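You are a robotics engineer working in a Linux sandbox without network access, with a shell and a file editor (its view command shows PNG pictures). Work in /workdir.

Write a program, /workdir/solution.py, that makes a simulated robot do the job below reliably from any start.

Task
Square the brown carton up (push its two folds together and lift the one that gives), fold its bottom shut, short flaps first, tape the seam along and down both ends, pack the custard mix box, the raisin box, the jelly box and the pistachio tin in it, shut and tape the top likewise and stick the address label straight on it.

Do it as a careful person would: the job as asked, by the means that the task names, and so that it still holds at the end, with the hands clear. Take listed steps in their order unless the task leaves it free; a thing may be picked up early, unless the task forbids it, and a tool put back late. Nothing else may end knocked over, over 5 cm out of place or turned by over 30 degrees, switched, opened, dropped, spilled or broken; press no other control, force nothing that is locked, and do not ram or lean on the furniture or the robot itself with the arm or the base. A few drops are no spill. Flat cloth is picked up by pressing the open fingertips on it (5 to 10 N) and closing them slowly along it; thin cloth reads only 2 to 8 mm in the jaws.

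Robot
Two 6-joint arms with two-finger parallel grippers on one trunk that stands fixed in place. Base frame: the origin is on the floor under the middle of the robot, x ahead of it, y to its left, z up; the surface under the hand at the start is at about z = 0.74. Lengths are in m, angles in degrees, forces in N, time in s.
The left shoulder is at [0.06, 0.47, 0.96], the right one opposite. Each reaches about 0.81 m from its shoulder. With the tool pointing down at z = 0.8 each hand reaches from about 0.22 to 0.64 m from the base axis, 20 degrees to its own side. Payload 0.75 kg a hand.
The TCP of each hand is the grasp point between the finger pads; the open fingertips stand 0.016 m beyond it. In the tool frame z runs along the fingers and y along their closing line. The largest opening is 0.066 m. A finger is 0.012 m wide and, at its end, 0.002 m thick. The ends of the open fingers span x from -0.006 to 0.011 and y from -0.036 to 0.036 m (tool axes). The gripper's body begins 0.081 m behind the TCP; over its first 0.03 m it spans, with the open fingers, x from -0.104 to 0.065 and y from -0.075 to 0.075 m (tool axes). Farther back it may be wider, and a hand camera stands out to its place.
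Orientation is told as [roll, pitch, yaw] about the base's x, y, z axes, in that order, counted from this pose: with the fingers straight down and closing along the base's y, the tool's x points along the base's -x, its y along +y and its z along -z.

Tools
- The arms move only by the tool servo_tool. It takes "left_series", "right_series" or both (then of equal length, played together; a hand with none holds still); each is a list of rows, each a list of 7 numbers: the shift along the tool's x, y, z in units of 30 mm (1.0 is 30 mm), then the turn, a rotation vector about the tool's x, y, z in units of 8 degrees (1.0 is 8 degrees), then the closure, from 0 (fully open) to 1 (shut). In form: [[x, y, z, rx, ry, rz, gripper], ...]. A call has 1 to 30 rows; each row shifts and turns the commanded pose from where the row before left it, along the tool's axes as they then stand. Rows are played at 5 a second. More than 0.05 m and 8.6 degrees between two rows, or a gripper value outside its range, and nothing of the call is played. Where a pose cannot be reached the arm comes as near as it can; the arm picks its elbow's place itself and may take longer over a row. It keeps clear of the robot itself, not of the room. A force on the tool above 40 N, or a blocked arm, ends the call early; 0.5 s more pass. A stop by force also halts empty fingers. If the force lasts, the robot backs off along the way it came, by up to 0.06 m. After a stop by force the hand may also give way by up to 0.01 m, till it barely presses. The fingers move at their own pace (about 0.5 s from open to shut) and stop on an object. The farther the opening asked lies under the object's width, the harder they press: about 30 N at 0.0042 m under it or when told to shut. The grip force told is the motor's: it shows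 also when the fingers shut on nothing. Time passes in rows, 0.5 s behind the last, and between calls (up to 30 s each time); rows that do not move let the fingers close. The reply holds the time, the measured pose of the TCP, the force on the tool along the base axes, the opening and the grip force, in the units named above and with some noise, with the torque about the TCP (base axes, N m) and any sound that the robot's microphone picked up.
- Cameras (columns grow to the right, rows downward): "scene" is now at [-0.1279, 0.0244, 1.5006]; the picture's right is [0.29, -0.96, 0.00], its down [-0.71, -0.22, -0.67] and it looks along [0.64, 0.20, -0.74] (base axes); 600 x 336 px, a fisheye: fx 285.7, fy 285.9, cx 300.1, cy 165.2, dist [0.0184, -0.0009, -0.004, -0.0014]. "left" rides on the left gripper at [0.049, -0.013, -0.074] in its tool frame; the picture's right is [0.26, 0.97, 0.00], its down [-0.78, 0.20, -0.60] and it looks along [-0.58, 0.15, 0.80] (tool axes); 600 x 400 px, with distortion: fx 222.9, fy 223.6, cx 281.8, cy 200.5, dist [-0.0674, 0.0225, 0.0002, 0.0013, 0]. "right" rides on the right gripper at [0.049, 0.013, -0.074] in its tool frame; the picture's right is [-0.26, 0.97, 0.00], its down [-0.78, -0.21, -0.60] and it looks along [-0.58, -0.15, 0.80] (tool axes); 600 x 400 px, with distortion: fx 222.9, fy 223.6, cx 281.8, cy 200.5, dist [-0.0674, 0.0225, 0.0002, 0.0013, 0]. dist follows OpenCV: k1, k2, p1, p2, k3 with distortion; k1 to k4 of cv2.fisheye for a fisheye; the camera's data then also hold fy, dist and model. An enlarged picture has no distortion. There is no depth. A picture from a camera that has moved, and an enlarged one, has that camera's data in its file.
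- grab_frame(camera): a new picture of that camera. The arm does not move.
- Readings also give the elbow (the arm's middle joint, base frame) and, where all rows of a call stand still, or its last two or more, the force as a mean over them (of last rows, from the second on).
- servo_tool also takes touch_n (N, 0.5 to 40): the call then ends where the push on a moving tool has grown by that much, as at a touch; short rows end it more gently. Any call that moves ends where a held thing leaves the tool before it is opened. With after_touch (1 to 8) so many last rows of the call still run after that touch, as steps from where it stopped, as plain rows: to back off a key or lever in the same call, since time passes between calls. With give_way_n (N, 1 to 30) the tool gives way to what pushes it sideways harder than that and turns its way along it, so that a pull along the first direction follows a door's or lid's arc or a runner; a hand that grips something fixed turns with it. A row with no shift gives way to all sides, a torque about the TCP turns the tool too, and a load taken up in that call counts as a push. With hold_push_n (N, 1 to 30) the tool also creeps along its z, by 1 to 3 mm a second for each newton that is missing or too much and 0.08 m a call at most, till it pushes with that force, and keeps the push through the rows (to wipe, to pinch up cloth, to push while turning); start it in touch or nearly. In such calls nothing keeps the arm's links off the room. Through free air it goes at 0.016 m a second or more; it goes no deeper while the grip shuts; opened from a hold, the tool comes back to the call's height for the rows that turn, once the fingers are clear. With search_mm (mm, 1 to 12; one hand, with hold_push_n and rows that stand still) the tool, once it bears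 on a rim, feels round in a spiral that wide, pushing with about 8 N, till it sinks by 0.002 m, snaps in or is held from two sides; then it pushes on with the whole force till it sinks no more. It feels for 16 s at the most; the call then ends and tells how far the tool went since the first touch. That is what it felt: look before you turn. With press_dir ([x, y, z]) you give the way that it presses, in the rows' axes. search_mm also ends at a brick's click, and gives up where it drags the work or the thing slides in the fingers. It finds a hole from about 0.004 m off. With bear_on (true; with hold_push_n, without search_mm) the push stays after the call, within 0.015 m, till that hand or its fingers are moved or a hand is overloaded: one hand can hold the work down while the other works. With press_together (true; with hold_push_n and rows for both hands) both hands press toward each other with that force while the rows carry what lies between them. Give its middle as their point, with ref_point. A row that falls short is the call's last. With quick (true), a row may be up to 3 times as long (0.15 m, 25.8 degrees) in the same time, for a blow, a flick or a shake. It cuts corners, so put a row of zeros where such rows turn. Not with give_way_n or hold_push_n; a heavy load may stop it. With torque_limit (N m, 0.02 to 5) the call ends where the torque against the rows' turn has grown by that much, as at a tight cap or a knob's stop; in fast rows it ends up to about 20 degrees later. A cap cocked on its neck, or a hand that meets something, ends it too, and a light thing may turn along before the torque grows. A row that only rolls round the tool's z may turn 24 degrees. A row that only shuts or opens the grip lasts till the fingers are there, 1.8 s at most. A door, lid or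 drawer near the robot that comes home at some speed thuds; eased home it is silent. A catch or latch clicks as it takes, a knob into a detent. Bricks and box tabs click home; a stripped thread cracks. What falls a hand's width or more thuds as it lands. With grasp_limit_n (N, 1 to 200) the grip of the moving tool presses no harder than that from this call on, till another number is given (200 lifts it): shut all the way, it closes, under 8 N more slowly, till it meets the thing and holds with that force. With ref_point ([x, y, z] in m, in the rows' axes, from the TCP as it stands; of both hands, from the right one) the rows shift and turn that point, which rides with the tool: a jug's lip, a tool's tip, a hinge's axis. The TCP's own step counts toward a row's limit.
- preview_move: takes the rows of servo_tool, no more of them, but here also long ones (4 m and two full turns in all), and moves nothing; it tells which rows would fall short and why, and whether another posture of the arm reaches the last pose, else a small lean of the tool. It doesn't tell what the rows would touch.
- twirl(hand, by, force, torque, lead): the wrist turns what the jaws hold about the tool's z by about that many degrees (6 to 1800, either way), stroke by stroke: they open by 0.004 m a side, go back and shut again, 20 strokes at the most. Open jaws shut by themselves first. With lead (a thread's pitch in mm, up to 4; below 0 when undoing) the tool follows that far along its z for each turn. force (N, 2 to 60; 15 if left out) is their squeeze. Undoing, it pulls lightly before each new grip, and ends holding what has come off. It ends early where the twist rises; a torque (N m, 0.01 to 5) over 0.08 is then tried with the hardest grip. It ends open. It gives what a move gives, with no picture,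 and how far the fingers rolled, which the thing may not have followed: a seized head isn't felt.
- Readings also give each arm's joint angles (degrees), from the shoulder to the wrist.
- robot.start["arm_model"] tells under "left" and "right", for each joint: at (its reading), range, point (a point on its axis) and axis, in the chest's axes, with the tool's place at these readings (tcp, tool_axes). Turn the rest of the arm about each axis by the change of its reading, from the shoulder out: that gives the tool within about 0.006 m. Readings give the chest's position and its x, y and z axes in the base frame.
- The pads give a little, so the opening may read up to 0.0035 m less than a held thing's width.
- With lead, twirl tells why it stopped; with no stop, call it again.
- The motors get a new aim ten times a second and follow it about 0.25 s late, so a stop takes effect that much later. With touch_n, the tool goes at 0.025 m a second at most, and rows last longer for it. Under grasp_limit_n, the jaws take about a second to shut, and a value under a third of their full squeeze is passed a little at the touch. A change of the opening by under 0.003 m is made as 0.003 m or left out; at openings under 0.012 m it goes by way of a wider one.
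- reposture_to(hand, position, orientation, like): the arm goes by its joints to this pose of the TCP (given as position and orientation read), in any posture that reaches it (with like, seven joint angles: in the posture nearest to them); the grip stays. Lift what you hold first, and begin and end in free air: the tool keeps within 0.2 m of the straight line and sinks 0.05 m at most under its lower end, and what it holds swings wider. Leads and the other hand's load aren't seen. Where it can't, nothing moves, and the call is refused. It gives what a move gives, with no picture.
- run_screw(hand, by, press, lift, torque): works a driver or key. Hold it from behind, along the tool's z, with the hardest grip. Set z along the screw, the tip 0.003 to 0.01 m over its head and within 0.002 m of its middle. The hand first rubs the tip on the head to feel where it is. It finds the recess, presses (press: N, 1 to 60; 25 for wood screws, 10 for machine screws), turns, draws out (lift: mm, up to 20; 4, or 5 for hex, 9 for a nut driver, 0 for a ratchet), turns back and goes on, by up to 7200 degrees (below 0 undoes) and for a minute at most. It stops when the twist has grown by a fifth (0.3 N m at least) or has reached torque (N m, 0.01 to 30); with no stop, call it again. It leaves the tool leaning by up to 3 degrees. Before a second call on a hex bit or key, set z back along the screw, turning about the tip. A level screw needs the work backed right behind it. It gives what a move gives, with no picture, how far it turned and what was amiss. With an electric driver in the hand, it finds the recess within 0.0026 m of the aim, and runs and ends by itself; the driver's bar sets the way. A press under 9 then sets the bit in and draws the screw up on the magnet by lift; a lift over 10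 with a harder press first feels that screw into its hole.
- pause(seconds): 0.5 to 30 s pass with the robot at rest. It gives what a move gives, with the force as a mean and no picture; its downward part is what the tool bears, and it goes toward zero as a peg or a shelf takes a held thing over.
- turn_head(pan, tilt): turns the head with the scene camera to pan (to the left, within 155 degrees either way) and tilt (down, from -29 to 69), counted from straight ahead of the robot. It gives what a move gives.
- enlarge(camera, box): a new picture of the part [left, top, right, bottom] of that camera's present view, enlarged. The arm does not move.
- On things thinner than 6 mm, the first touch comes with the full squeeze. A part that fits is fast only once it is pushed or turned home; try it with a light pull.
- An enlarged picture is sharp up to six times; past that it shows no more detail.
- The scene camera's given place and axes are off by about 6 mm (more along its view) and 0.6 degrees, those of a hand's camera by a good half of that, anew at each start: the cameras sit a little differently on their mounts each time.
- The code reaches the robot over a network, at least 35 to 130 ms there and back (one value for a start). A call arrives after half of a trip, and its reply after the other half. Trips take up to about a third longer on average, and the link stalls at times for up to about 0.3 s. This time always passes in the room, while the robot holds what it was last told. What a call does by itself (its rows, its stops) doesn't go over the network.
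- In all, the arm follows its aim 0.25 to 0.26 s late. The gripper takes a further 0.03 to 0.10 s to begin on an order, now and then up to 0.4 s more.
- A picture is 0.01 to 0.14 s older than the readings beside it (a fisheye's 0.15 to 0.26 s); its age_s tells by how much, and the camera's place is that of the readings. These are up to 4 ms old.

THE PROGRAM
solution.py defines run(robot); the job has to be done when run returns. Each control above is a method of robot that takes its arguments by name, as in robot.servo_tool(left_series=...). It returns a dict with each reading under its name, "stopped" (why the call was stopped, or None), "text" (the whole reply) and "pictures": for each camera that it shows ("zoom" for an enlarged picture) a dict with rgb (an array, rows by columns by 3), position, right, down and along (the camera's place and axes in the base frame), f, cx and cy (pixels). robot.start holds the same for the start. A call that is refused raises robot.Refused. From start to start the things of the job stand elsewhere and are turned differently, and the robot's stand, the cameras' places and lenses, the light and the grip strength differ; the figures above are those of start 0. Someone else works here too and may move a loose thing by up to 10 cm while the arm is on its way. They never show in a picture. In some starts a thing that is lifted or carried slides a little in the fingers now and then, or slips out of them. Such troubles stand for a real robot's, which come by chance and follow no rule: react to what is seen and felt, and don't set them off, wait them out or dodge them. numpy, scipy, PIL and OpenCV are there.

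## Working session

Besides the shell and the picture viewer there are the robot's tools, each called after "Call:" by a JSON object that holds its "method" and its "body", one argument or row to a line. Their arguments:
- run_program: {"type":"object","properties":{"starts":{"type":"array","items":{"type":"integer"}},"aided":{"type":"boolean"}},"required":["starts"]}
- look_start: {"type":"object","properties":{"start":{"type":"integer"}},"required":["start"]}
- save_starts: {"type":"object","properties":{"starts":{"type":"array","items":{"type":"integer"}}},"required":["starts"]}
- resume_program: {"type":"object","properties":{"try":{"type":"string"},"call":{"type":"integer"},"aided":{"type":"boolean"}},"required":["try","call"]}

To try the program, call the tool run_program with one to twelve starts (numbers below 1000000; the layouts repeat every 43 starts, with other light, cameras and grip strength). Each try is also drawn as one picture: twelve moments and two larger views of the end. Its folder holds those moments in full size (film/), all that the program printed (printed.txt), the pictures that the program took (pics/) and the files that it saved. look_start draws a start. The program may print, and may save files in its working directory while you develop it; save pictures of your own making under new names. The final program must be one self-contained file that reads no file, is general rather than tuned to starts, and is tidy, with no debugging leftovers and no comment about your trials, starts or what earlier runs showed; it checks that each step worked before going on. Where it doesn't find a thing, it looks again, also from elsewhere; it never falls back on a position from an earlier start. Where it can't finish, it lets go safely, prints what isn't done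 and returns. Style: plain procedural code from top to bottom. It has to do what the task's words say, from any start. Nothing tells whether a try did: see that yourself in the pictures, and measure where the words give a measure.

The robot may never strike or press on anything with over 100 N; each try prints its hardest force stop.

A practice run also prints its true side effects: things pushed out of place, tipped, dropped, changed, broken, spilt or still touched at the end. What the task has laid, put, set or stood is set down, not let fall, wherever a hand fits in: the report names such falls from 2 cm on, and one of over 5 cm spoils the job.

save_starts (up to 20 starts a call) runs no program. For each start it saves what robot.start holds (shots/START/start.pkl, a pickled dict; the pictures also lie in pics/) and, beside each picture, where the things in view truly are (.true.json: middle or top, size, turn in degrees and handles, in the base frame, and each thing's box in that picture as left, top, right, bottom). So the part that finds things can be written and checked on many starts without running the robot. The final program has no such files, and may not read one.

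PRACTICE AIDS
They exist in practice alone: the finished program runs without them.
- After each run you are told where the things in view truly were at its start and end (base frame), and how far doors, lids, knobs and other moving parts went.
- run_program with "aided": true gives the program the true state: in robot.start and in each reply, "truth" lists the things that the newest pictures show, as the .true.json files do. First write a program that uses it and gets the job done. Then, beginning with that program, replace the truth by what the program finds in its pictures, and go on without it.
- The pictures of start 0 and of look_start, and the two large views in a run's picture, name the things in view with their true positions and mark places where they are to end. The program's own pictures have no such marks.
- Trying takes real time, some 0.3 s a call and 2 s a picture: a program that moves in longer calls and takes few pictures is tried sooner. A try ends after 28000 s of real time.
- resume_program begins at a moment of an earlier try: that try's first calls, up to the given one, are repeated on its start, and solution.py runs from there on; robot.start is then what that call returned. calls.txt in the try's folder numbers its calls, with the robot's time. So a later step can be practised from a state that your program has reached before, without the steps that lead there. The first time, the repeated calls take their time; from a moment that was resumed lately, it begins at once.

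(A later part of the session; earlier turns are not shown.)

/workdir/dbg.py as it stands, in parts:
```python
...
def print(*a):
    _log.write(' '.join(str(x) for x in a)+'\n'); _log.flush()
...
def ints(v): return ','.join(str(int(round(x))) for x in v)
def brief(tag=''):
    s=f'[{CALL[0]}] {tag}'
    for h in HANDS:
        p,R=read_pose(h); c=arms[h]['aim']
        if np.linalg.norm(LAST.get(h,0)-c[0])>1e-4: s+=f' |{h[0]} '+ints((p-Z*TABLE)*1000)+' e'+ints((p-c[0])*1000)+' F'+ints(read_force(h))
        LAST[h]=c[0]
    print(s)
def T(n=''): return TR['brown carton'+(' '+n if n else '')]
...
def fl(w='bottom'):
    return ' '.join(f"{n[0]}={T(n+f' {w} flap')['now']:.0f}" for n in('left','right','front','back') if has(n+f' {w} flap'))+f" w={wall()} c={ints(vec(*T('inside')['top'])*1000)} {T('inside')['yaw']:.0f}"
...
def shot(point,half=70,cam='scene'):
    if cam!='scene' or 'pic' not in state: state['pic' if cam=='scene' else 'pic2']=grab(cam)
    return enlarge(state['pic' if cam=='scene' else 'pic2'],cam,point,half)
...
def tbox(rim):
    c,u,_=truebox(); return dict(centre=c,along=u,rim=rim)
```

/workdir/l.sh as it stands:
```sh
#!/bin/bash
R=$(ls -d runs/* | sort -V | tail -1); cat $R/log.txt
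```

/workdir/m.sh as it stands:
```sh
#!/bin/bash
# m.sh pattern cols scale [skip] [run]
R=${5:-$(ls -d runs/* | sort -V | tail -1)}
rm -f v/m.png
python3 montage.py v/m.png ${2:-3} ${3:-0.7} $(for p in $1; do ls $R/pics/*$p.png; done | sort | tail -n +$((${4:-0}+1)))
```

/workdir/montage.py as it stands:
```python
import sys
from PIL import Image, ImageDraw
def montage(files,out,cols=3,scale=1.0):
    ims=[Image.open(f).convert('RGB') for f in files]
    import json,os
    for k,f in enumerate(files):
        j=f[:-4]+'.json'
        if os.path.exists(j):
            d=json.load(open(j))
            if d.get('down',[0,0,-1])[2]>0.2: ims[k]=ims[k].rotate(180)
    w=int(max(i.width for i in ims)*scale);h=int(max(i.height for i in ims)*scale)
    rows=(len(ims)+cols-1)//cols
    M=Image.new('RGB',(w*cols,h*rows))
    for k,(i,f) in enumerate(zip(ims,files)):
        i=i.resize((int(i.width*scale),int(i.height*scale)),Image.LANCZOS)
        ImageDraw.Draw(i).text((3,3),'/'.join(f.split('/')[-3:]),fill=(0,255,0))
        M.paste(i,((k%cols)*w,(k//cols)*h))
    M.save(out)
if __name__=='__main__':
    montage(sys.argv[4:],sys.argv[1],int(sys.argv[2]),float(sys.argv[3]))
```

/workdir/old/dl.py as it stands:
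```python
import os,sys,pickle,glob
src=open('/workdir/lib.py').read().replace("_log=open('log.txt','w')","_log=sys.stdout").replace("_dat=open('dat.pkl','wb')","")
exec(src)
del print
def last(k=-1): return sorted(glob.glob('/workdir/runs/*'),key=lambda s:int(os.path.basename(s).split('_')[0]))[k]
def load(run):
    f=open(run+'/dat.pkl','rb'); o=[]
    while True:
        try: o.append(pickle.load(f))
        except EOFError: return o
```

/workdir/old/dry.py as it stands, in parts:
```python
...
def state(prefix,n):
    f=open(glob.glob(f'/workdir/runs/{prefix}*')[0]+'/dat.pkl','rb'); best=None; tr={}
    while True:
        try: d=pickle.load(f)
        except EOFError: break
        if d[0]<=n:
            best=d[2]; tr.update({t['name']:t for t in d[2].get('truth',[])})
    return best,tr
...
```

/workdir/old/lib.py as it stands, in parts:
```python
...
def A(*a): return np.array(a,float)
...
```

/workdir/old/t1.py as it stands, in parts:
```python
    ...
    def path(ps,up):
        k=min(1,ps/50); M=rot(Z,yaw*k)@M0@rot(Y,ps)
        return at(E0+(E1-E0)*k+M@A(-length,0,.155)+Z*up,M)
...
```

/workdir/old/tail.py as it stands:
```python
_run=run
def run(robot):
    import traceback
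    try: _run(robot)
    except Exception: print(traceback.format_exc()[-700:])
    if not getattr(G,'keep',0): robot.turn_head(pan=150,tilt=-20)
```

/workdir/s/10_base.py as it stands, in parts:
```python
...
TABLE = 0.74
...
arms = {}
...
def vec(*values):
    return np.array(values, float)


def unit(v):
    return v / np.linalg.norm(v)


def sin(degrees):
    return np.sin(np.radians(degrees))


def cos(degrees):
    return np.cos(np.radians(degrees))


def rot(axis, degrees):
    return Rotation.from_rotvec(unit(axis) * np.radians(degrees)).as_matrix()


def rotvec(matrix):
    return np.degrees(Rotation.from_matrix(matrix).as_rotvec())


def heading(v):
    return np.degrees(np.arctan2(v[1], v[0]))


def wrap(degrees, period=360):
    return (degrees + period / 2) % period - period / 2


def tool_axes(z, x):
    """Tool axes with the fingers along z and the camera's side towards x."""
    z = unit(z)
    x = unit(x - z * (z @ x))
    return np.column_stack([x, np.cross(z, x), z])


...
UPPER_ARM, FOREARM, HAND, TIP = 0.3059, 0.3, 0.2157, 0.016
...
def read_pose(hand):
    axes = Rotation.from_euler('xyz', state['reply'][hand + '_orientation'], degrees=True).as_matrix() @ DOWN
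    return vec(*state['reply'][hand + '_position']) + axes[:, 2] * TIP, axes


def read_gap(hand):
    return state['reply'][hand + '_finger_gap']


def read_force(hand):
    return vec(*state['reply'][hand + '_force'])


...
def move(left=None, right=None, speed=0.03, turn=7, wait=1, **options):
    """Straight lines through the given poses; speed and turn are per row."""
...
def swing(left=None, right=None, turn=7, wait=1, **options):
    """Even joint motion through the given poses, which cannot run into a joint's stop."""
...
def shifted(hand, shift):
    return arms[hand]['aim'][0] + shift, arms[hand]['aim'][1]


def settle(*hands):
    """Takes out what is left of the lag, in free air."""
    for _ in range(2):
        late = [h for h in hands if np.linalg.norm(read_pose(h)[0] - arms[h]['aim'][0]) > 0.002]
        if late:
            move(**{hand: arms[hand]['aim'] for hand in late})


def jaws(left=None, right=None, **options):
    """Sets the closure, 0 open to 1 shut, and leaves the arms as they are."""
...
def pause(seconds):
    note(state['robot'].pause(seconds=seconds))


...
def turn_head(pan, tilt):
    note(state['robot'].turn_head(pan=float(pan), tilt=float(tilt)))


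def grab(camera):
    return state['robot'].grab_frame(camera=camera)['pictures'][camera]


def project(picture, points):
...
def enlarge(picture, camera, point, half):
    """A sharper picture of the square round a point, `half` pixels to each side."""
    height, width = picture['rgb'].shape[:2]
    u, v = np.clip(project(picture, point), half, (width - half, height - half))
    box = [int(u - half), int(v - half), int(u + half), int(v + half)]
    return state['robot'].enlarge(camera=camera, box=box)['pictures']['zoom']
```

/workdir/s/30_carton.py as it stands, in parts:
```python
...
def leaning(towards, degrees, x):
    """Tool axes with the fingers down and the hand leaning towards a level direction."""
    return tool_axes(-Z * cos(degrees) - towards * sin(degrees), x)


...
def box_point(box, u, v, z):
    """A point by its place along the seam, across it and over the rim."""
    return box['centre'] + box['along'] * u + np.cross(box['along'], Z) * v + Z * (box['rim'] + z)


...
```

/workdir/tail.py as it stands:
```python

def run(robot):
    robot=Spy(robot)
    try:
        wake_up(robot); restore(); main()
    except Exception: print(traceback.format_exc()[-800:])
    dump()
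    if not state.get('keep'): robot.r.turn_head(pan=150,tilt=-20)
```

View /workdir/v/m.png

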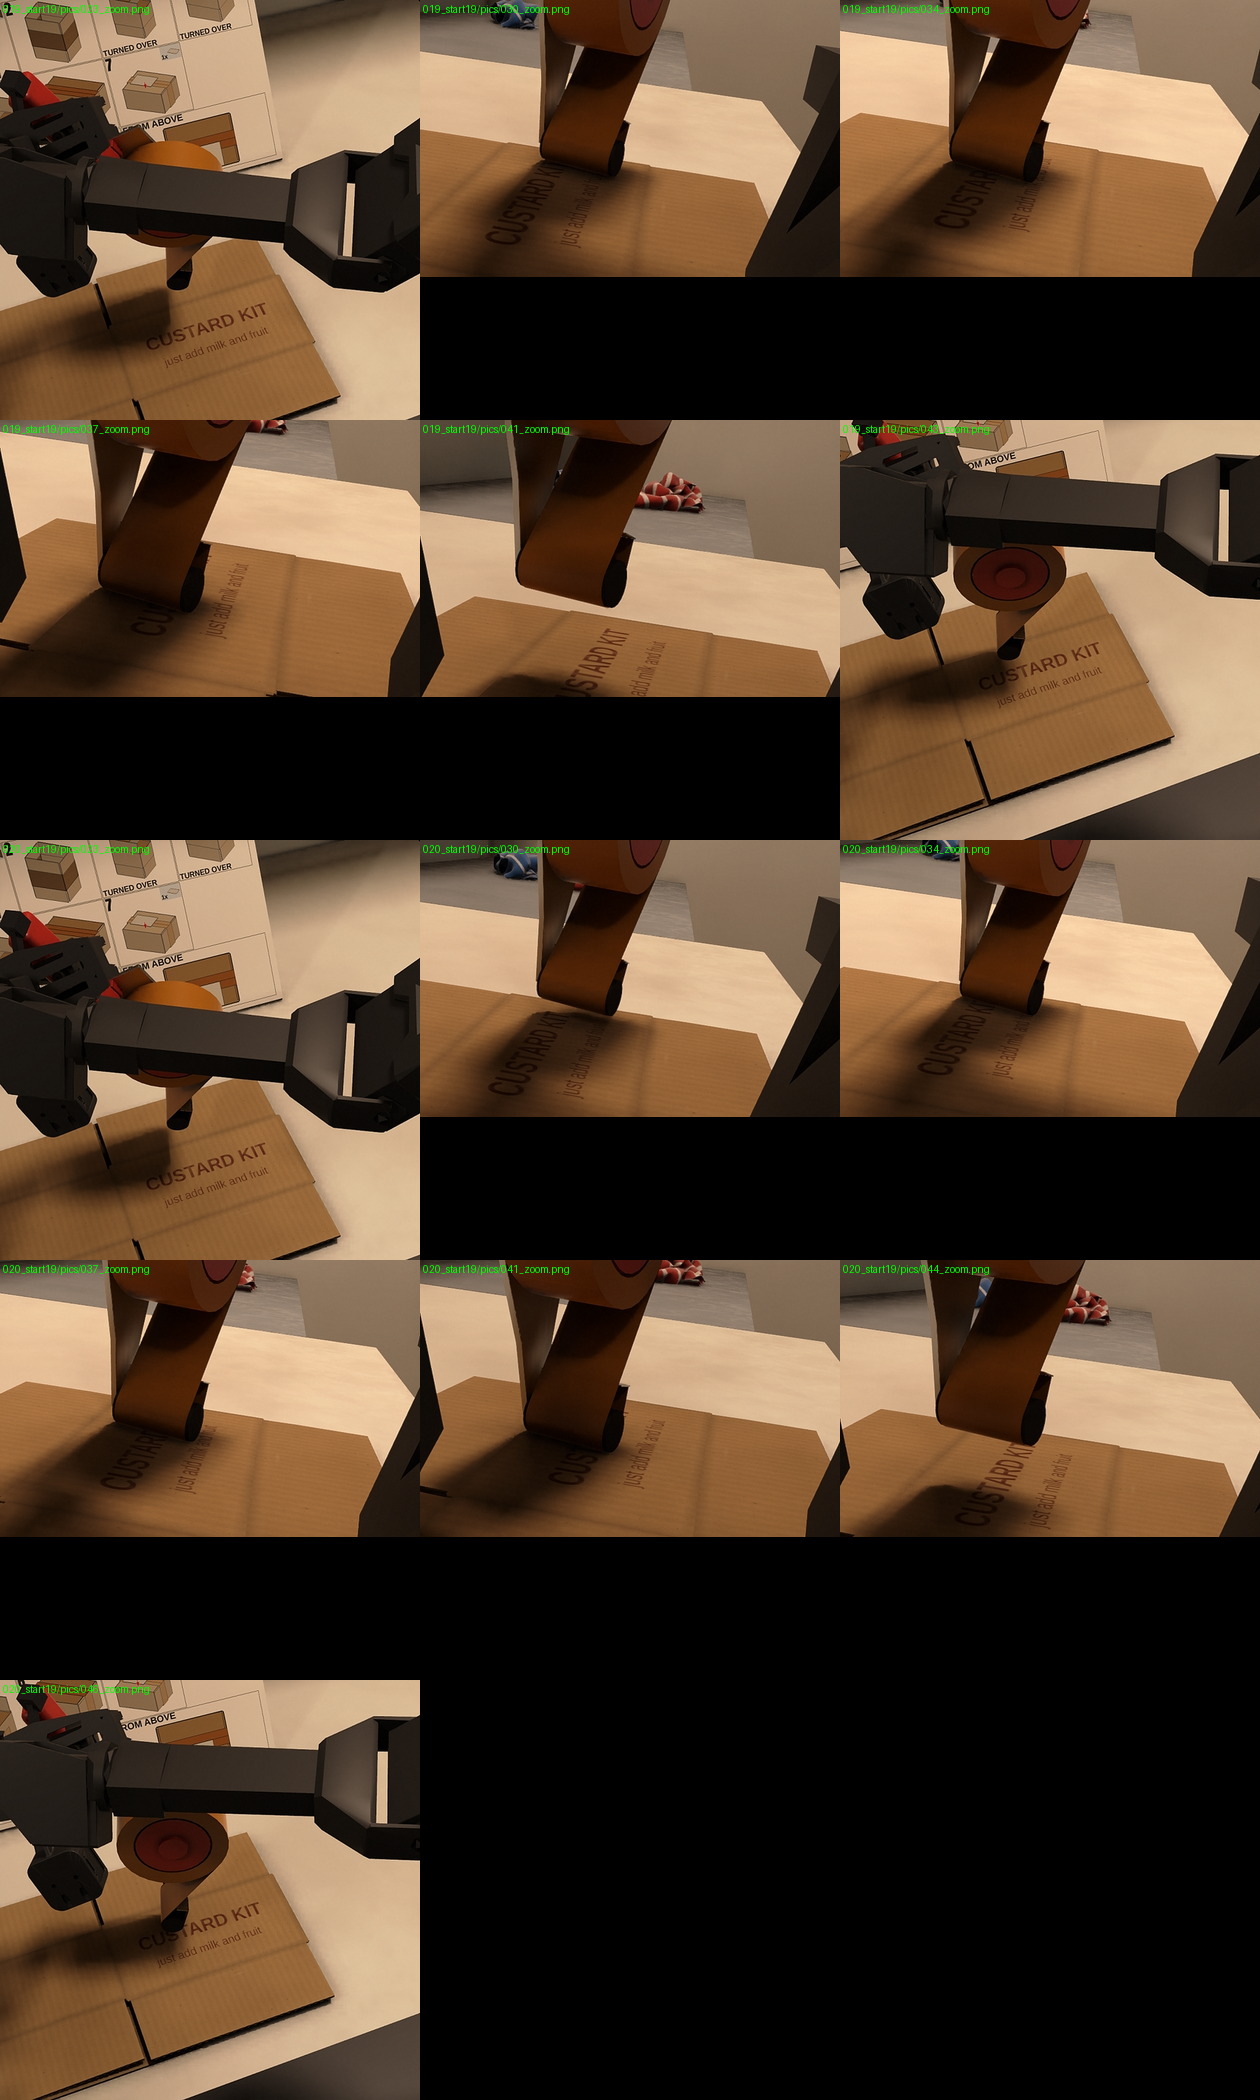

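```bash
cd /workdir && for r in runs/01[5-8]*; do echo $r $(ls $r/pics/*.png | xargs -n1 basename | tr '\n' ' '); done; grep -n "gunpose" -A8 old/lib.py | cut -c1-200 | head -30
```

```text
runs/015_start19 000_left.png 000_right.png 000_scene.png 002_scene.png
runs/016_start19 000_left.png 000_right.png 000_scene.png 003_scene.png 004_right.png 007_right.png 011_right.png 013_right.png 014_zoom.png 018_right.png 019_scene.png 020_zoom.png
runs/017_start19 022_zoom.png 025_scene.png 026_left.png 028_left.png 029_zoom.png 031_left.png 032_zoom.png 035_left.png 036_zoom.png
runs/018_start19 023_zoom.png 025_scene.png 026_left.png 028_left.png 029_zoom.png 031_left.png 032_zoom.png 035_left.png 036_zoom.png 038_left.png 039_zoom.png
192:def gunpose():
193-    t=G.truth['red tape gun']; c=A(*t['centre']); d=unit(c-A(*t['handles'][0]))
194-    best=None
195-    for a in np.arange(0,360,.5):
196-        n=rot(d,a)@unit(np.cross(d,X+Y*.1)); gx=rot(n,-10.3)@d
197-        e=abs(np.degrees(np.arccos(n[2]))-t['tilt'])+(0 if n@pose('right')[1]@G.gz>0 else 999)
198-        if best is None or e<best[0]: best=(e,np.column_stack([gx,np.cross(n,gx),n]))
199-    return c,best[1]
200-def near_q(h,P,q):
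```

```bash
cd /workdir && P=runs/016_start19/pics; python3 montage.py v/m.png 2 0.9 $P/004_right.png $P/007_right.png $P/014_zoom.png $P/020_zoom.png; cat runs/016_start19/printed.txt runs/016_start19/log.txt 2>/dev/null| cut -c1-200 | head -20
```

```text
[8]  | l [0.301 0.25  0.997] e=[ 1  0 -3] F=[ 1 -1  0] | r [ 0.404 -0.468  0.765] e=[-1  4 -1] F=[-2  0  3]
[9] t=12.2 gripped
   l p=[0.3014 0.2496 0.9973] e=[ 1.4 -0.4 -2.7] er=[ 0.4  0.1 -0.1] F=[1.6, -1.2, -0.2] gap=0.066 ff=0.0 q=[42, -4, 107, 0, 78, 42]
   r p=[ 0.4059 -0.4661  0.7658] e=[ 0.6  5.6 -0.8] er=[ 0.7 -0.1  1. ] F=[-0.3, 0.1, 1.3] gap=0.0217 ff=32.3 q=[-4, 20, 145, 157, 21, -171]
   G {'centre': [0.47, -0.444, 0.769], 'yaw': 8.0, 'tilt': 0, 'foot_top_z': [0.74, 0.798], 'handles': [[0.38, -0.475, 0.769]]}
[11] t=15.1 lifted
   l p=[0.3013 0.2497 0.9975] e=[ 1.3 -0.3 -2.5] er=[ 0.4  0.1 -0.1] F=[1.9, -1.8, 0.1] gap=0.066 ff=0.1 q=[42, -5, 107, 0, 78, 42]
   r p=[ 0.3983 -0.4678  0.9018] e=[ -7.    3.9 -14.8] er=[1.1 2.1 0.7] F=[1.0, 0.0, -7.7] gap=0.0217 ff=33.1 q=[-5, -10, 141, 26, 20, -37]
   G {'centre': [0.467, -0.444, 0.877], 'yaw': 8.0, 'tilt': 26, 'foot_top_z': [0.782, 0.973], 'handles': [[0.386, -0.473, 0.918]]}
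[  62.2913   48.1261   38.9099  -60.1935  101.5235 -121.9732]
time_s: 19.2
left_position: [0.3013, 0.2497, 0.9975]
left_orientation: [0.4, 0.1, -0.1]
left_force: [2.0, -1.3, 0.3]
left_torque: [0.0, 0.03, 0.0]
left_finger_gap: 0.066
left_finger_force: 0.0
left_joint angles: [42.5, -4.6, 0.0, 107.4, -0.2, 77.5, 42.5]
left_elbow: [0.0861, 0.446, 1.264]
right_posi
```

View /workdir/v/m.png

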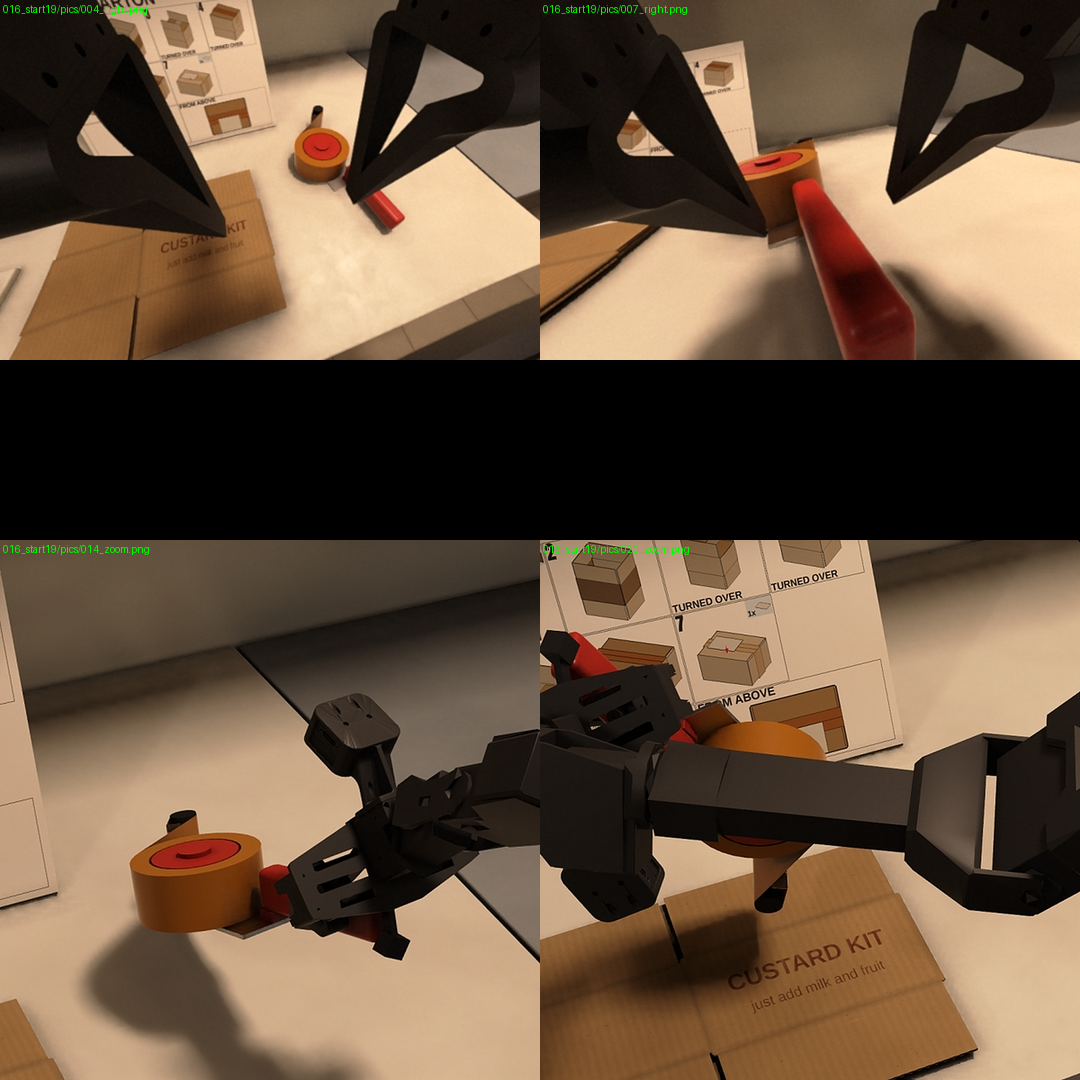

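```bash
cd /workdir && cat >> s/30_carton.py <<'E'


def take_over_seam(box):
    """The open left hand holds both long flaps down, and the right one lets go."""
    def astride(z, out=0.0):
        return box_point(box, 0.07 + out, 0, z), leaning(box['along'], 50, -box['along'])

    arms['left']['grip'] = 0.0
    move(left=[astride(0.06, 0.06), astride(0.02)], speed=0.02)
    move(left=astride(0.003), speed=0.006, free=False, push={'left': -Z * 14})
    move(right=shifted('right', Z * 0.01), speed=0.005, free=False)
    move(right=shifted('right', Z * 0.06 - box['along'] * 0.04), speed=0.02)
E
cat > x/a.py <<'E'
def main():
    grab('scene'); box=tbox(.181); state['box']=box
    take_over_seam(box); brief(fl())
    turn_head(-22,50); p=grab('scene'); g=TR['red tape gun']; c=vec(*g['centre']); enlarge(p,'scene',c,50)
    cam=vec(.049,.013,-.074-TIP); look=vec(-.58,-.15,.8)
    R=tool_axes(-Z*.8+X*.58,-X); R=Rotation.align_vectors([-Z],[R@look])[0].as_matrix()@R
    R=tool_axes(-Z*.8+X*.58,X*.8+Z*.58); R=Rotation.align_vectors([-Z],[R@look])[0].as_matrix()@R
    swing(right=(c+Z*.27-R@cam,R)); settle('right')
    q=grab('right'); print(q['position'],q['along']); z=enlarge(q,'right',c,140); print(TR['red tape gun'])
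    gx=vec(cos(g['yaw']),sin(g['yaw']),0)
    enlarge(q,'right',c+gx*.13,50)
E
./b.py a 37 18; V=1 python3 dry.py | tail -30
```

```text
resume 037_start19 68
2 {'l': '50 29 81 52 40 105'} 
3 {'l': '51 33 83 53 39 101'} 
4 {'r': '40 10 99 12 61 123'} 
5 {'r': '36 2 97 12 71 121'} 
9 {'r': '16 -2 118 -19 37 -87'} 
10 {'r': '10 -3 124 -29 27 -150'} 
dry ok
```

Call:
{"method": "resume_program", "body": {
  "try": "037_start19",
  "call": 68,
  "aided": true
}}

```text
start 19: the program ran to its end; ended at 144 s after 15 calls; force stops 0; side effects: kit carton back bottom is still touched; kit carton front bottom is still touched; picture: runs/038_start19/film.png
truly, at the start (base frame, m): brown carton middle [0.397, -0.025, 0.742], turned -90.0 degrees; custard mix box middle [0.288, 0.195, 0.771], turned -87.0 degrees; brown carton inside top [0.35, -0.025, 0.818], turned -90.0 degrees; raisin box middle [0.398, 0.19, 0.765], turned -87.0 degrees; jelly box middle [0.398, 0.31, 0.764], turned -3.0 degrees; pistachio tin middle [0.288, 0.32, 0.771], turned -90.0 degrees; address label middle [0.572, 0.2, 0.815], turned -90.0 degrees; brown carton left bottom flap middle [0.31, 0.005, 0.748], turned to 0.0 degrees (shut 90.0, open 0.0); brown carton front bottom flap middle [0.306, -0.025, 0.742], turned to 0.0 degrees (shut 90.0, open 0.0); brown carton left wall middle [0.397, 0.005, 0.748], turned to 2.0 degrees (shut 90.0, open 0.0); brown carton back bottom flap middle [0.306, -0.175, 0.751], turned to 0.0 degrees (shut 90.0, open 0.0); brown carton back wall middle [0.397, -0.175, 0.751], turned to 178.0 degrees (shut 90.0, open 0.0); brown carton left top flap middle [0.485, 0.005, 0.748], turned to 0.0 degrees (shut 90.0, open 0.0); brown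 carton front top flap middle [0.489, -0.025, 0.742], turned to 0.0 degrees (shut 90.0, open 0.0); brown carton back top flap middle [0.489, -0.175, 0.751], turned to 0.0 degrees (shut 90.0, open 0.0); goods board middle [0.348, 0.25, 0.745], turned -90.0 degrees
truly, at the end (base frame, m): brown carton middle [0.273, -0.135, 0.869], turned -93.0 degrees; custard mix box middle [0.288, 0.195, 0.771], turned -87.0 degrees; brown carton inside top [0.35, -0.139, 0.916], turned -93.0 degrees; address label middle [0.572, 0.2, 0.815], turned -90.0 degrees; brown carton left bottom flap middle [0.353, -0.072, 0.918], turned to 90.0 degrees (shut 90.0, open 0.0); brown carton left wall middle [0.356, -0.034, 0.869], turned to 89.3 degrees (shut 90.0, open 0.0); brown carton front bottom flap middle [0.311, -0.137, 0.922], turned to 90.3 degrees (shut 90.0, open 0.0); brown carton back bottom flap middle [0.388, -0.143, 0.922], turned to 90.3 degrees (shut 90.0, open 0.0); brown carton back wall middle [0.427, -0.145, 0.869], turned to 90.7 degrees (shut 90.0, open 0.0); brown carton right bottom flap middle [0.346, -0.209, 0.918], turned to 90.0 degrees (shut 90.0, open 0.0); brown carton left top flap middle [0.356, -0.034, 0.781], turned to 0.0 degrees (shut 90.0, open 0.0); red tape gun middle [0.468, -0.44, 0.769], turned 10.0 degrees; brown carton front top flap middle [0.275, -0.135, 0.778], turned to 2.2 degrees (shut 90.0, open 0.0); brown carton back top flap middle [0.427, -0.145, 0.778], turned to -1.1 degrees (shut 90.0, open 0.0); brown carton right wall middle [0.344, -0.247, 0.869], turned to 89.3 degrees (shut 90.0, open 0.0); brown carton right top flap middle [0.344, -0.247, 0.782], turned to -0.0 degrees (shut 90.0, open 0.0)
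truly, parts that move: brown carton left bottom flap turns from 90 (shut) to 0 (open) degrees: 0 at the start, 0 to 96.7 on the way, 90 at the end; brown carton front bottom flap turns from 90 (shut) to 0 (open) degrees: 0 at the start, -1.5 to 90.3 on the way, 90.3 at the end; brown carton left wall turns from 90 (shut) to 0 (open) degrees: 2 at the start, 2 to 89.3 on the way, 89.3 at the end; brown carton back bottom flap turns from 90 (shut) to 0 (open) degrees: 0 at the start, -1.4 to 90.3 on the way, 90.3 at the end; brown carton back wall turns from 90 (shut) to 0 (open) degrees: 178 at the start, 90.7 to 178 on the way, 90.7 at the end; brown carton left top flap turns from 90 (shut) to 0 (open) degrees: 0 at the start, 0 to 0 on the way, 0 at the end; brown carton front top flap turns from 90 (shut) to 0 (open) degrees: 0 at the start, 0 to 2.2 on the way, 2.2 at the end; brown carton back top flap turns from 90 (shut) to 0 (open) degrees: 0 at the start, -1.1 to 1.6 on the way, -1.1 at the end
```

```bash
cd /workdir && ./l.sh && ./m.sh _zoom 3 0.8 1
```

```text
[5] l=90 r=90 f=90 b=90 w=89.3 c=350,-139,916 -93 |l 353,-69,184 e-2,1,0 F1,0,21 |r 358,-201,253 e2,-2,0 F0,0,-3
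[ 0.4662 -0.4398  1.0385] [ 0.0059  0.0083 -1.    ]
{'name': 'red tape gun', 'centre': [0.468, -0.44, 0.769], 'size': [0.307, 0.125, 0.058], 'yaw': 10.0, 'tilt': 0, 'foot_top_z': [0.74, 0.798], 'handles': [[0.379, -0.473, 0.769]]}
```

View /workdir/v/m.png

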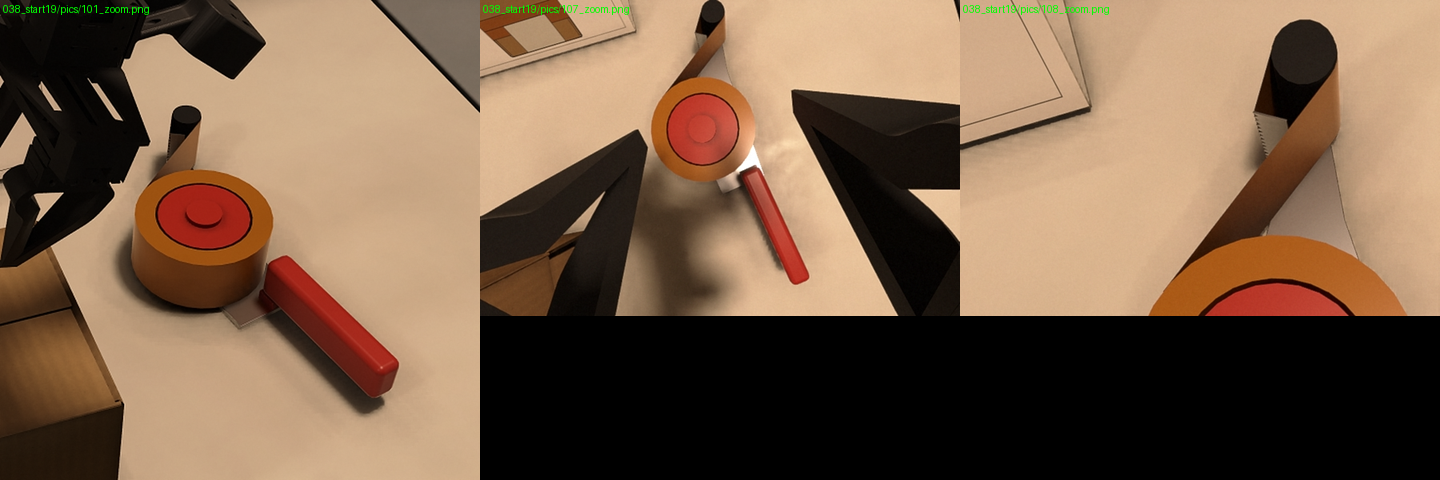

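```bash
cd /workdir && cat dl.py; cat > ortho.py <<'E'
from dl import *
import json
from PIL import Image
def pic(path):
    d=json.load(open(path.replace('.png','.json'))); d={k:(np.array(v,float) if isinstance(v,list) and k in('position','right','down','along','dist') else v) for k,v in d.items()}
    d['rgb']=np.array(Image.open(path).convert('RGB')); return d
def ortho(p,o,ex,ey,xr,yr,res=0.0004,grid=0.02):
    xs=np.arange(xr[0],xr[1],res); ys=np.arange(yr[1],yr[0],-res); A,B=np.meshgrid(xs,ys)
    uv=project(p,o+A[...,None]*ex+B[...,None]*ey).astype(np.float32)
    im=cv2.remap(p['rgb'],uv[...,0],uv[...,1],cv2.INTER_LINEAR)
    if grid:
        ov=im.copy()
        for x in np.arange(np.ceil(xr[0]/grid),xr[1]/grid)*grid:
            c=int((x-xr[0])/res); cv2.line(ov,(c,0),(c,len(ys)),(0,255,255),1); cv2.putText(im,str(int(round(x*1000))),(c+2,12),0,.35,(0,0,255))
        for y in np.arange(np.ceil(yr[0]/grid),yr[1]/grid)*grid:
            c=int((yr[1]-y)/res); cv2.line(ov,(0,c),(len(xs),c),(0,255,255),1); cv2.putText(im,str(int(round(y*1000))),(2,c-2),0,.35,(0,0,255))
        im=(im*.7+ov*.3).astype(np.uint8)
    return im
def save(im,name='v/m.png'): Image.fromarray(im).save('/workdir/'+name)
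E
python3 - <<'E'
from ortho import *
p=pic('runs/038_start19/pics/107_zoom.png'); print({k:v for k,v in p.items() if k!='rgb'})
gx=vec(cos(10),sin(10),0); gy=np.cross(Z,gx)
save(ortho(p,vec(.468,-.44,.794),gx,gy,(-.18,.18),(-.08,.08)))
E
```

```text
import sys; sys.path.insert(0,'/workdir')
import b as B, pickle, glob, json, os
exec(B.sources())
np.set_printoptions(precision=4, suppress=True, linewidth=200)
def loadf(path):
    f=open(path,'rb'); o=[]
    while True:
        try: o.append(pickle.load(f))
        except EOFError: return o
{'position': array([ 0.4662, -0.4398,  1.0385]), 'right': array([-0.2115, -0.9773, -0.0093]), 'down': array([-0.9774,  0.2115, -0.004 ]), 'along': array([ 0.0059,  0.0083, -1.    ]), 'f': 302.5, 'cx': 298.9, 'cy': 200.1, 'age_s': 0.027}
```

View /workdir/v/m.png

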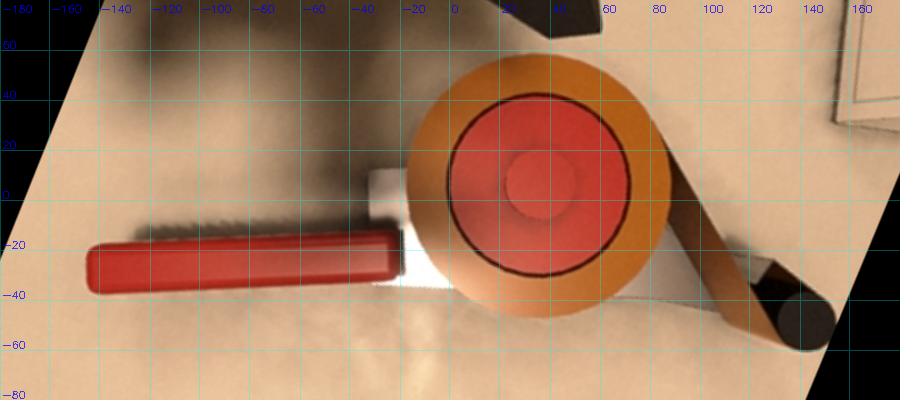

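```bash
cd /workdir && cat dry.py | head -60; cat > x/g.py <<'E'
ROLLER=vec(.1415,-.0505,0)
def gunpose(hint):
    t=TR['red tape gun']; c=vec(*t['centre']); d=unit(c-vec(*t['handles'][0])); best=None
    for a in np.arange(0,360,.5):
        n=rot(d,a)@unit(np.cross(d,X+Y*.1)); gx=rot(n,-10.3)@d
        e=abs(np.degrees(np.arccos(n[2]))-t['tilt'])+2*(1-n@hint)+abs(wrap(heading(gx)-t['yaw'],180))*.02
        if best is None or e<best[0]: best=(e,np.column_stack([gx,np.cross(n,gx),n]))
    return c,best[1]
def ingrip():
    P,R=read_pose('right'); c,M=gunpose(R@state['gunR'][2])
    return M.T@(P-c-M@ROLLER),M.T@R
def gun_at(roller,t,phi):
    gx=-Z*cos(phi)-t*sin(phi); gz=-np.cross(t,Z); M=np.column_stack([gx,np.cross(gz,gx),gz])
    return roller+M@state['gunP'],M@state['gunR']
def gun_note(tag):
    P,R=ingrip(); d=rotvec(R@state['gunR'].T); c,M=gunpose(read_pose('right')[1]@state['gunR'][2])
    brief(f"{tag} roller={ints((c+M@ROLLER-Z*TABLE)*1000)} dP={ints((P-state['gunP'])*1000)} dR={ints(d)} gap={read_gap('right')} {fl()}")
E
cat > x/a.py <<'E'
def main():
    g=TR['red tape gun']; gx=vec(cos(g['yaw']),sin(g['yaw']),0); gy=np.cross(Z,gx); c=vec(*g['centre']); b=15
    R=tool_axes(-Z*cos(b)+gx*sin(b),-gx); P=c-gx*.04-gy*.017-Z*.019
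    M=np.column_stack([gx,gy,Z]); state['gunR']=M.T@R; state['gunP']=M.T@(P-c)-ROLLER
    arms['right']['grip']=0.
    swing(right=(P-R[:,2]*.12,R)); settle('right'); move(right=(P,R),speed=.015); jaws(right=1); grab('scene'); gun_note('grip')
    move(right=(P+Z*.02,R),speed=.005); move(right=(P+Z*.15,R),speed=.02); grab('scene'); gun_note('lift')
    print(read_force('right'),state['reply']['right_torque'])
    box=state['box']=tbox(.181); t=box['along']
    swing(right=gun_at(box_point(box,-.17,0,-.02),t,0),turn=5); settle('right'); grab('scene'); gun_note('hang')
    shot(box_point(box,-.1,0,0),90)
E
./b.py g,a 38 15; V=1 python3 dry.py | tail -30
```

```text
"""dry.py [truthRUN N]: run solution.py on an ideal robot from /tmp/from.pkl or start 19"""
import sys,os,pickle,builtins,traceback,json,glob,numpy as np
import b as B
if os.path.exists('/tmp/from.pkl'): d=pickle.load(open('/tmp/from.pkl','rb')); st,tr=d[2],dict(d[3]); sent={h:d[1][h]['sent'] for h in d[1]}
else:
    st=pickle.load(open('/workdir/shots/19/start.pkl','rb')); tr={t['name']:t for t in json.load(open('/workdir/shots/19/pics/000_scene.true.json'))['things']}; sent=None
if len(sys.argv)>2: tr.update([x for x in B.load(sys.argv[1]) if x[0]<=int(sys.argv[2])][-1][3])
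src=open('/workdir/solution.py').read().replace("open('log.txt','w')","open('/tmp/dry.log','w')").replace("open('dat.pkl','wb')","open('/dev/null','wb')")
L={}; exec(src,L); globals().update({k:L[k] for k in 'vec solve chain Rotation HANDS rot X Y Z DOWN TIP'.split()})
L['JOINT_LAG']*=0
BOX={'rail':((-.022,-.075,-.141),(.022,.075,-.097)),'mount':((-.106,-.025,-.166),(0,.025,-.097)),'cam':((0,-.012,-.116),(.066,.012,-.086)),'motor':((-.03,-.03,-.246),(.03,.03,-.141)),'fing':((-.02,-.04,-.097),(.02,.04,-.056))}
GR={n:np.stack(np.meshgrid(*[np.linspace(x,y,max(2,int((y-x)/.02)+1)) for x,y in zip(a,b)]),-1).reshape(-1,3) for n,(a,b) in BOX.items()}
def cloud(h,q):
    (p,R),_,pt=chain(h,q); P=[];N=[]
    for n,g in GR.items():
        g=g+(vec(0,-.013 if h=='left' else .013,0) if n=='cam' else 0); P.append(p+g@R.T); N+=[n]*len(g)
    for k in np.linspace(0,1,8):
        for o in np.vstack([np.eye(3),-np.eye(3)])*.03: P.append([pt[2]+(pt[3]-pt[2])*k+o]); N.append('arm')
    return np.vstack(P),N
class Mock:
    Refused=KeyError
    def __init__(s):
        s.r=dict(st); s.r['truth']=list(tr.values()); s.r['stopped']=None; s.r['text']=''; s.start=dict(s.r); s.n=0
        s.q={h:np.delete(st[h+'_joint angles'],2) for h in HANDS}
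        s.P={h:(vec(*st[h+'_position']),Rotation.from_euler('xyz',st[h+'_orientation'],degrees=True).as_matrix()@DOWN) for h in HANDS}
        if sent: s.P={h:(p-R[:,2]*TIP,R) for h,(p,R) in sent.items()}
    def out(s):
        s.n+=1
        for h in HANDS:
            s.r[h+'_position']=list(s.P[h][0]); s.r[h+'_orientation']=list(Rotation.from_matrix(s.P[h][1]@DOWN).as_euler('xyz',degrees=True)); s.r[h+'_joint angles']=list(np.insert(s.q[h],2,0)); s.r[h+'_force']=[0,0,0]
            s.r[h+'_finger_gap']=.004 if L['arms'][h]['grip']>.9 else .066
        pic=dict(rgb=np.zeros((336,600,3),np.uint8),position=vec(-.13,0,1.5),right=-Y,down=vec(-.8,0,-.6),along=vec(.6,0,-.8),f=285,cx=300,cy=165)
        return {**s.r,'pictures':{k:pic for k in('scene','left','right','zoom')}}
    def servo_tool(s,left_series=None,right_series=None,**kw):
        S={h:x for h,x in(('left',left_series),('right',right_series)) if x}; gap=(9,);low={h:(9,) for h in HANDS}; w={h:999 for h in HANDS}; jump=0; plat=''
        for i in range(len(next(iter(S.values())))):
            for h,x in S.items():
                r=x[i]; p,R=s.P[h]; assert np.linalg.norm(r[:3])*.03<=.05 and np.linalg.norm(r[3:6])*8<=8.6,r
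                p,R=s.P[h]=(p+R@vec(*r[:3])*.03,R@Rotation.from_rotvec(np.radians(vec(*r[3:6])*8)).as_matrix()); q=solve(h,(p+R[:,2]*TIP,R),s.q[h]); jump=max(jump,np.abs(q-s.q[h]).max()); s.q[h]=q; w[h]=min(w[h],abs(q[4]))
            C={h:cloud(h,s.q[h]) for h in HANDS}
            D=np.linalg.norm(C['left'][0][:,None]-C['right'][0][None],axis=2); a,b=np.unravel_index(D.argmin(),D.shape)
            gap=min(gap,(round(D[a,b],3),C['left'][1][a],C['right'][1][b]))
            for h in S:
                k=C[h][0][:,2].argmin(); low[h]=min(low[h],(round(C[h][0][k,2]-.74,3),C[h][1][k]))
                if ((C[h][0][:,0]<.195)&(C[h][0][:,2]<.845)).any(): plat=f' PLATFORM {h}'
        m=plat
        if gap[0]<.025: m+=f' GAP{gap}'
        for h in S:
            if low[h][0]<.03: m+=f' LOW {h}{low[h]}'
            if w[h]<15: m+=f' SING {h} {w[h]:.0f}'
        if jump>15: m+=f' JUMP {jump:.0f}'
        if m or V: builtins.print(s.n+1,{h[0]:' '.join(str(int(x)) for x in s.q[h]) for h in S},m.replace('np.float64',''))
        return s.out()
    def __getattr__(s,n): return lambda **k: s.out()
V=os.environ.get('V')
try:
    L['wake_up'](L['Spy'](Mock())); L['restore'](); L['main'](); print('dry ok')
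except Exception: print(traceback.format_exc()[-500:])
resume 038_start19 83
1 {'r': '-1 -1 129 3 37 -14'} 
2 {'r': '0 21 128 9 15 -19'} 
3 {'r': '0 21 128 9 15 -19'} 
5 {'r': '0 17 128 8 19 -18'} 
6 {'r': '0 0 120 3 44 -12'} 
8 {'r': '48 -29 140 -72 55 -66'} 
9 {'r': '56 -33 144 -84 56 -75'} 
dry ok
```

Call:
{"method": "resume_program", "body": {
  "try": "038_start19",
  "call": 83,
  "aided": true
}}

```text
start 19: the program ran to its end; ended at 170 s after 15 calls; force stops 0; side effects: kit carton back bottom is still touched; kit carton front bottom is still touched; kit gun is still touched; picture: runs/039_start19/film.png
truly, at the start (base frame, m): brown carton middle [0.397, -0.025, 0.742], turned -90.0 degrees; custard mix box middle [0.288, 0.195, 0.771], turned -87.0 degrees; brown carton inside top [0.35, -0.025, 0.818], turned -90.0 degrees; raisin box middle [0.398, 0.19, 0.765], turned -87.0 degrees; jelly box middle [0.398, 0.31, 0.764], turned -3.0 degrees; pistachio tin middle [0.288, 0.32, 0.771], turned -90.0 degrees; address label middle [0.572, 0.2, 0.815], turned -90.0 degrees; brown carton left bottom flap middle [0.31, 0.005, 0.748], turned to 0.0 degrees (shut 90.0, open 0.0); brown carton front bottom flap middle [0.306, -0.025, 0.742], turned to 0.0 degrees (shut 90.0, open 0.0); brown carton left wall middle [0.397, 0.005, 0.748], turned to 2.0 degrees (shut 90.0, open 0.0); brown carton back bottom flap middle [0.306, -0.175, 0.751], turned to 0.0 degrees (shut 90.0, open 0.0); brown carton back wall middle [0.397, -0.175, 0.751], turned to 178.0 degrees (shut 90.0, open 0.0); brown carton left top flap middle [0.485, 0.005, 0.748], turned to 0.0 degrees (shut 90.0, open 0.0); brown carton front top flap middle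 [0.489, -0.025, 0.742], turned to 0.0 degrees (shut 90.0, open 0.0); brown carton back top flap middle [0.489, -0.175, 0.751], turned to 0.0 degrees (shut 90.0, open 0.0); goods board middle [0.348, 0.25, 0.745], turned -90.0 degrees
truly, at the end (base frame, m): brown carton middle [0.273, -0.135, 0.869], turned -93.0 degrees; brown carton inside top [0.35, -0.139, 0.916], turned -93.0 degrees; jelly box middle [0.398, 0.31, 0.764], turned -3.0 degrees; pistachio tin middle [0.288, 0.32, 0.771], turned -90.0 degrees; address label middle [0.572, 0.2, 0.815], turned -90.0 degrees; brown carton left bottom flap middle [0.353, -0.072, 0.918], turned to 90.0 degrees (shut 90.0, open 0.0); brown carton left wall middle [0.356, -0.034, 0.869], turned to 89.3 degrees (shut 90.0, open 0.0); red tape gun middle [0.354, -0.36, 1.039], turned 2.0 degrees; brown carton front bottom flap middle [0.311, -0.137, 0.922], turned to 90.3 degrees (shut 90.0, open 0.0); brown carton back bottom flap middle [0.388, -0.143, 0.922], turned to 90.3 degrees (shut 90.0, open 0.0); brown carton back wall middle [0.427, -0.145, 0.869], turned to 90.7 degrees (shut 90.0, open 0.0); brown carton right bottom flap middle [0.346, -0.209, 0.918], turned to 90.0 degrees (shut 90.0, open 0.0); brown carton left top flap middle [0.356, -0.034, 0.781], turned to 0.0 degrees (shut 90.0, open 0.0); brown carton front top flap middle [0.275, -0.135, 0.778], turned to 2.2 degrees (shut 90.0, open 0.0); brown carton back top flap middle [0.427, -0.145, 0.778], turned to -1.1 degrees (shut 90.0, open 0.0); brown carton right wall middle [0.344, -0.247, 0.869], turned to 89.3 degrees (shut 90.0, open 0.0)
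truly, parts that move: brown carton left bottom flap turns from 90 (shut) to 0 (open) degrees: 0 at the start, 0 to 90 on the way, 90 at the end; brown carton front bottom flap turns from 90 (shut) to 0 (open) degrees: 0 at the start, 0 to 90.3 on the way, 90.3 at the end; brown carton left wall turns from 90 (shut) to 0 (open) degrees: 2 at the start, 2 to 89.3 on the way, 89.3 at the end; brown carton back bottom flap turns from 90 (shut) to 0 (open) degrees: 0 at the start, 0 to 90.3 on the way, 90.3 at the end; brown carton back wall turns from 90 (shut) to 0 (open) degrees: 178 at the start, 90.7 to 178 on the way, 90.7 at the end; brown carton left top flap turns from 90 (shut) to 0 (open) degrees: 0 at the start, 0 to 0 on the way, 0 at the end; brown carton front top flap turns from 90 (shut) to 0 (open) degrees: 0 at the start, 0 to 2.2 on the way, 2.2 at the end; brown carton back top flap turns from 90 (shut) to 0 (open) degrees: 0 at the start, -1.1 to 0.1 on the way, -1.1 at the end
solution.py:542: RuntimeWarning: invalid value encountered in arccos
  e=abs(np.degrees(np.arccos(n[2]))-t['tilt'])+2*(1-n@hint)+abs(wrap(heading(gx)-t['yaw'],180))*.02
```

```bash
cd /workdir && ./l.sh && ./m.sh _zoom 2 0.8 1
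```

```text
[5] grip roller=616,-465,28 dP=3,3,0 dR=0,0,1 gap=0.0219 l=90 r=90 f=90 b=90 w=89.3 c=350,-139,916 -93 |l 353,-70,184 e-2,0,0 F0,0,20 |r 434,-458,10 e3,6,0 F-1,0,1
[8] lift roller=606,-482,114 dP=3,2,1 dR=6,-22,0 gap=0.0218 l=90 r=90 f=90 b=90 w=89.3 c=350,-139,916 -93 |r 429,-469,159 e-2,-6,-1 F1,0,-8
[ 0.6  0.3 -7.9] [-0.07, 0.14, -0.05]
[12] hang roller=416,-307,172 dP=1,-3,-1 dR=-5,-23,3 gap=0.0218 l=90 r=90 f=90 b=90 w=89.3 c=350,-139,916 -93 |r 359,-344,343 e1,0,1 F0,-2,-4Traceback (most recent call last):
  File "/workdir/montage.py", line 20, in <module>
    montage(sys.argv[4:],sys.argv[1],int(sys.argv[2]),float(sys.argv[3]))
    ~~~~~~~^^^^^^^^^^^^^^^^^^^^^^^^^^^^^^^^^^^^^^^^^^^^^^^^^^^^^^^^^^^^^^
  File "/workdir/montage.py", line 11, in montage
    w=int(max(i.width for i in ims)*scale);h=int(max(i.height for i in ims)*scale)
          ~~~^^^^^^^^^^^^^^^^^^^^^^
ValueError: max() iterable argument is empty
```

View /workdir/v/m.png

```text
The path /workdir/v/m.png does not exist. Please provide a valid path.
```

```bash
cd /workdir && sed -i 's/np.arccos(n\[2\])/np.arccos(np.clip(n[2],-1,1))/' x/g.py && cat > x/a.py <<'E'
def main():
    box=state['box']; t=box['along']; state['gunP'],state['gunR']=ingrip()
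    def go(u,z,phi,F=0*Z,v=.006): move(right=gun_at(box_point(box,u,0,z),t,phi),speed=v,free=not F.any(),push={'right':F})
    U=-.109-.012
    go(U-.025,-.05,0,v=.02); settle('right'); grab('scene'); gun_note('near'); state['gunP'],state['gunR']=ingrip()
    go(U-.005,-.05,0); go(U,-.05,0,t*3); pause(1); grab('scene'); gun_note('wall'); shot(box_point(box,-.1,0,0),60)
    go(U,-.0,0,t*3); grab('scene'); gun_note('up')
    for a in (30,60,90): go(-.107-.014*cos(a),.002+.014*sin(a),0,t*3*cos(a)-Z*6*sin(a))
    grab('scene'); gun_note('edge'); shot(box_point(box,-.1,0,0),60)
    go(-.05,.016,0,-Z*8); grab('scene'); gun_note('top');shot(box_point(box,-.08,0,0),120,'left')
    go(.0,.016,0,-Z*8); grab('scene'); gun_note('top'); shot(box_point(box,-.1,0,0),60)
    print(list(TR))
E
./b.py g,a 39 15; V=1 python3 dry.py | tail -30
```

```text
resume 039_start19 98
1 {'r': '49 -29 131 -51 50 -109'} 
2 {'r': '49 -29 131 -51 49 -108'} 
4 {'r': '45 -17 117 -21 58 -133'} 
5 {'r': '46 -16 116 -21 58 -133'} 
10 {'r': '46 -17 107 -19 67 -136'} 
12 {'r': '47 -16 106 -19 69 -137'} 
13 {'r': '47 -15 104 -19 71 -136'} 
14 {'r': '48 -14 103 -20 71 -136'} 
17 {'r': '54 -5 94 -22 74 -129'} 
21 {'r': '58 2 85 -23 77 -126'} 
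dry ok
```

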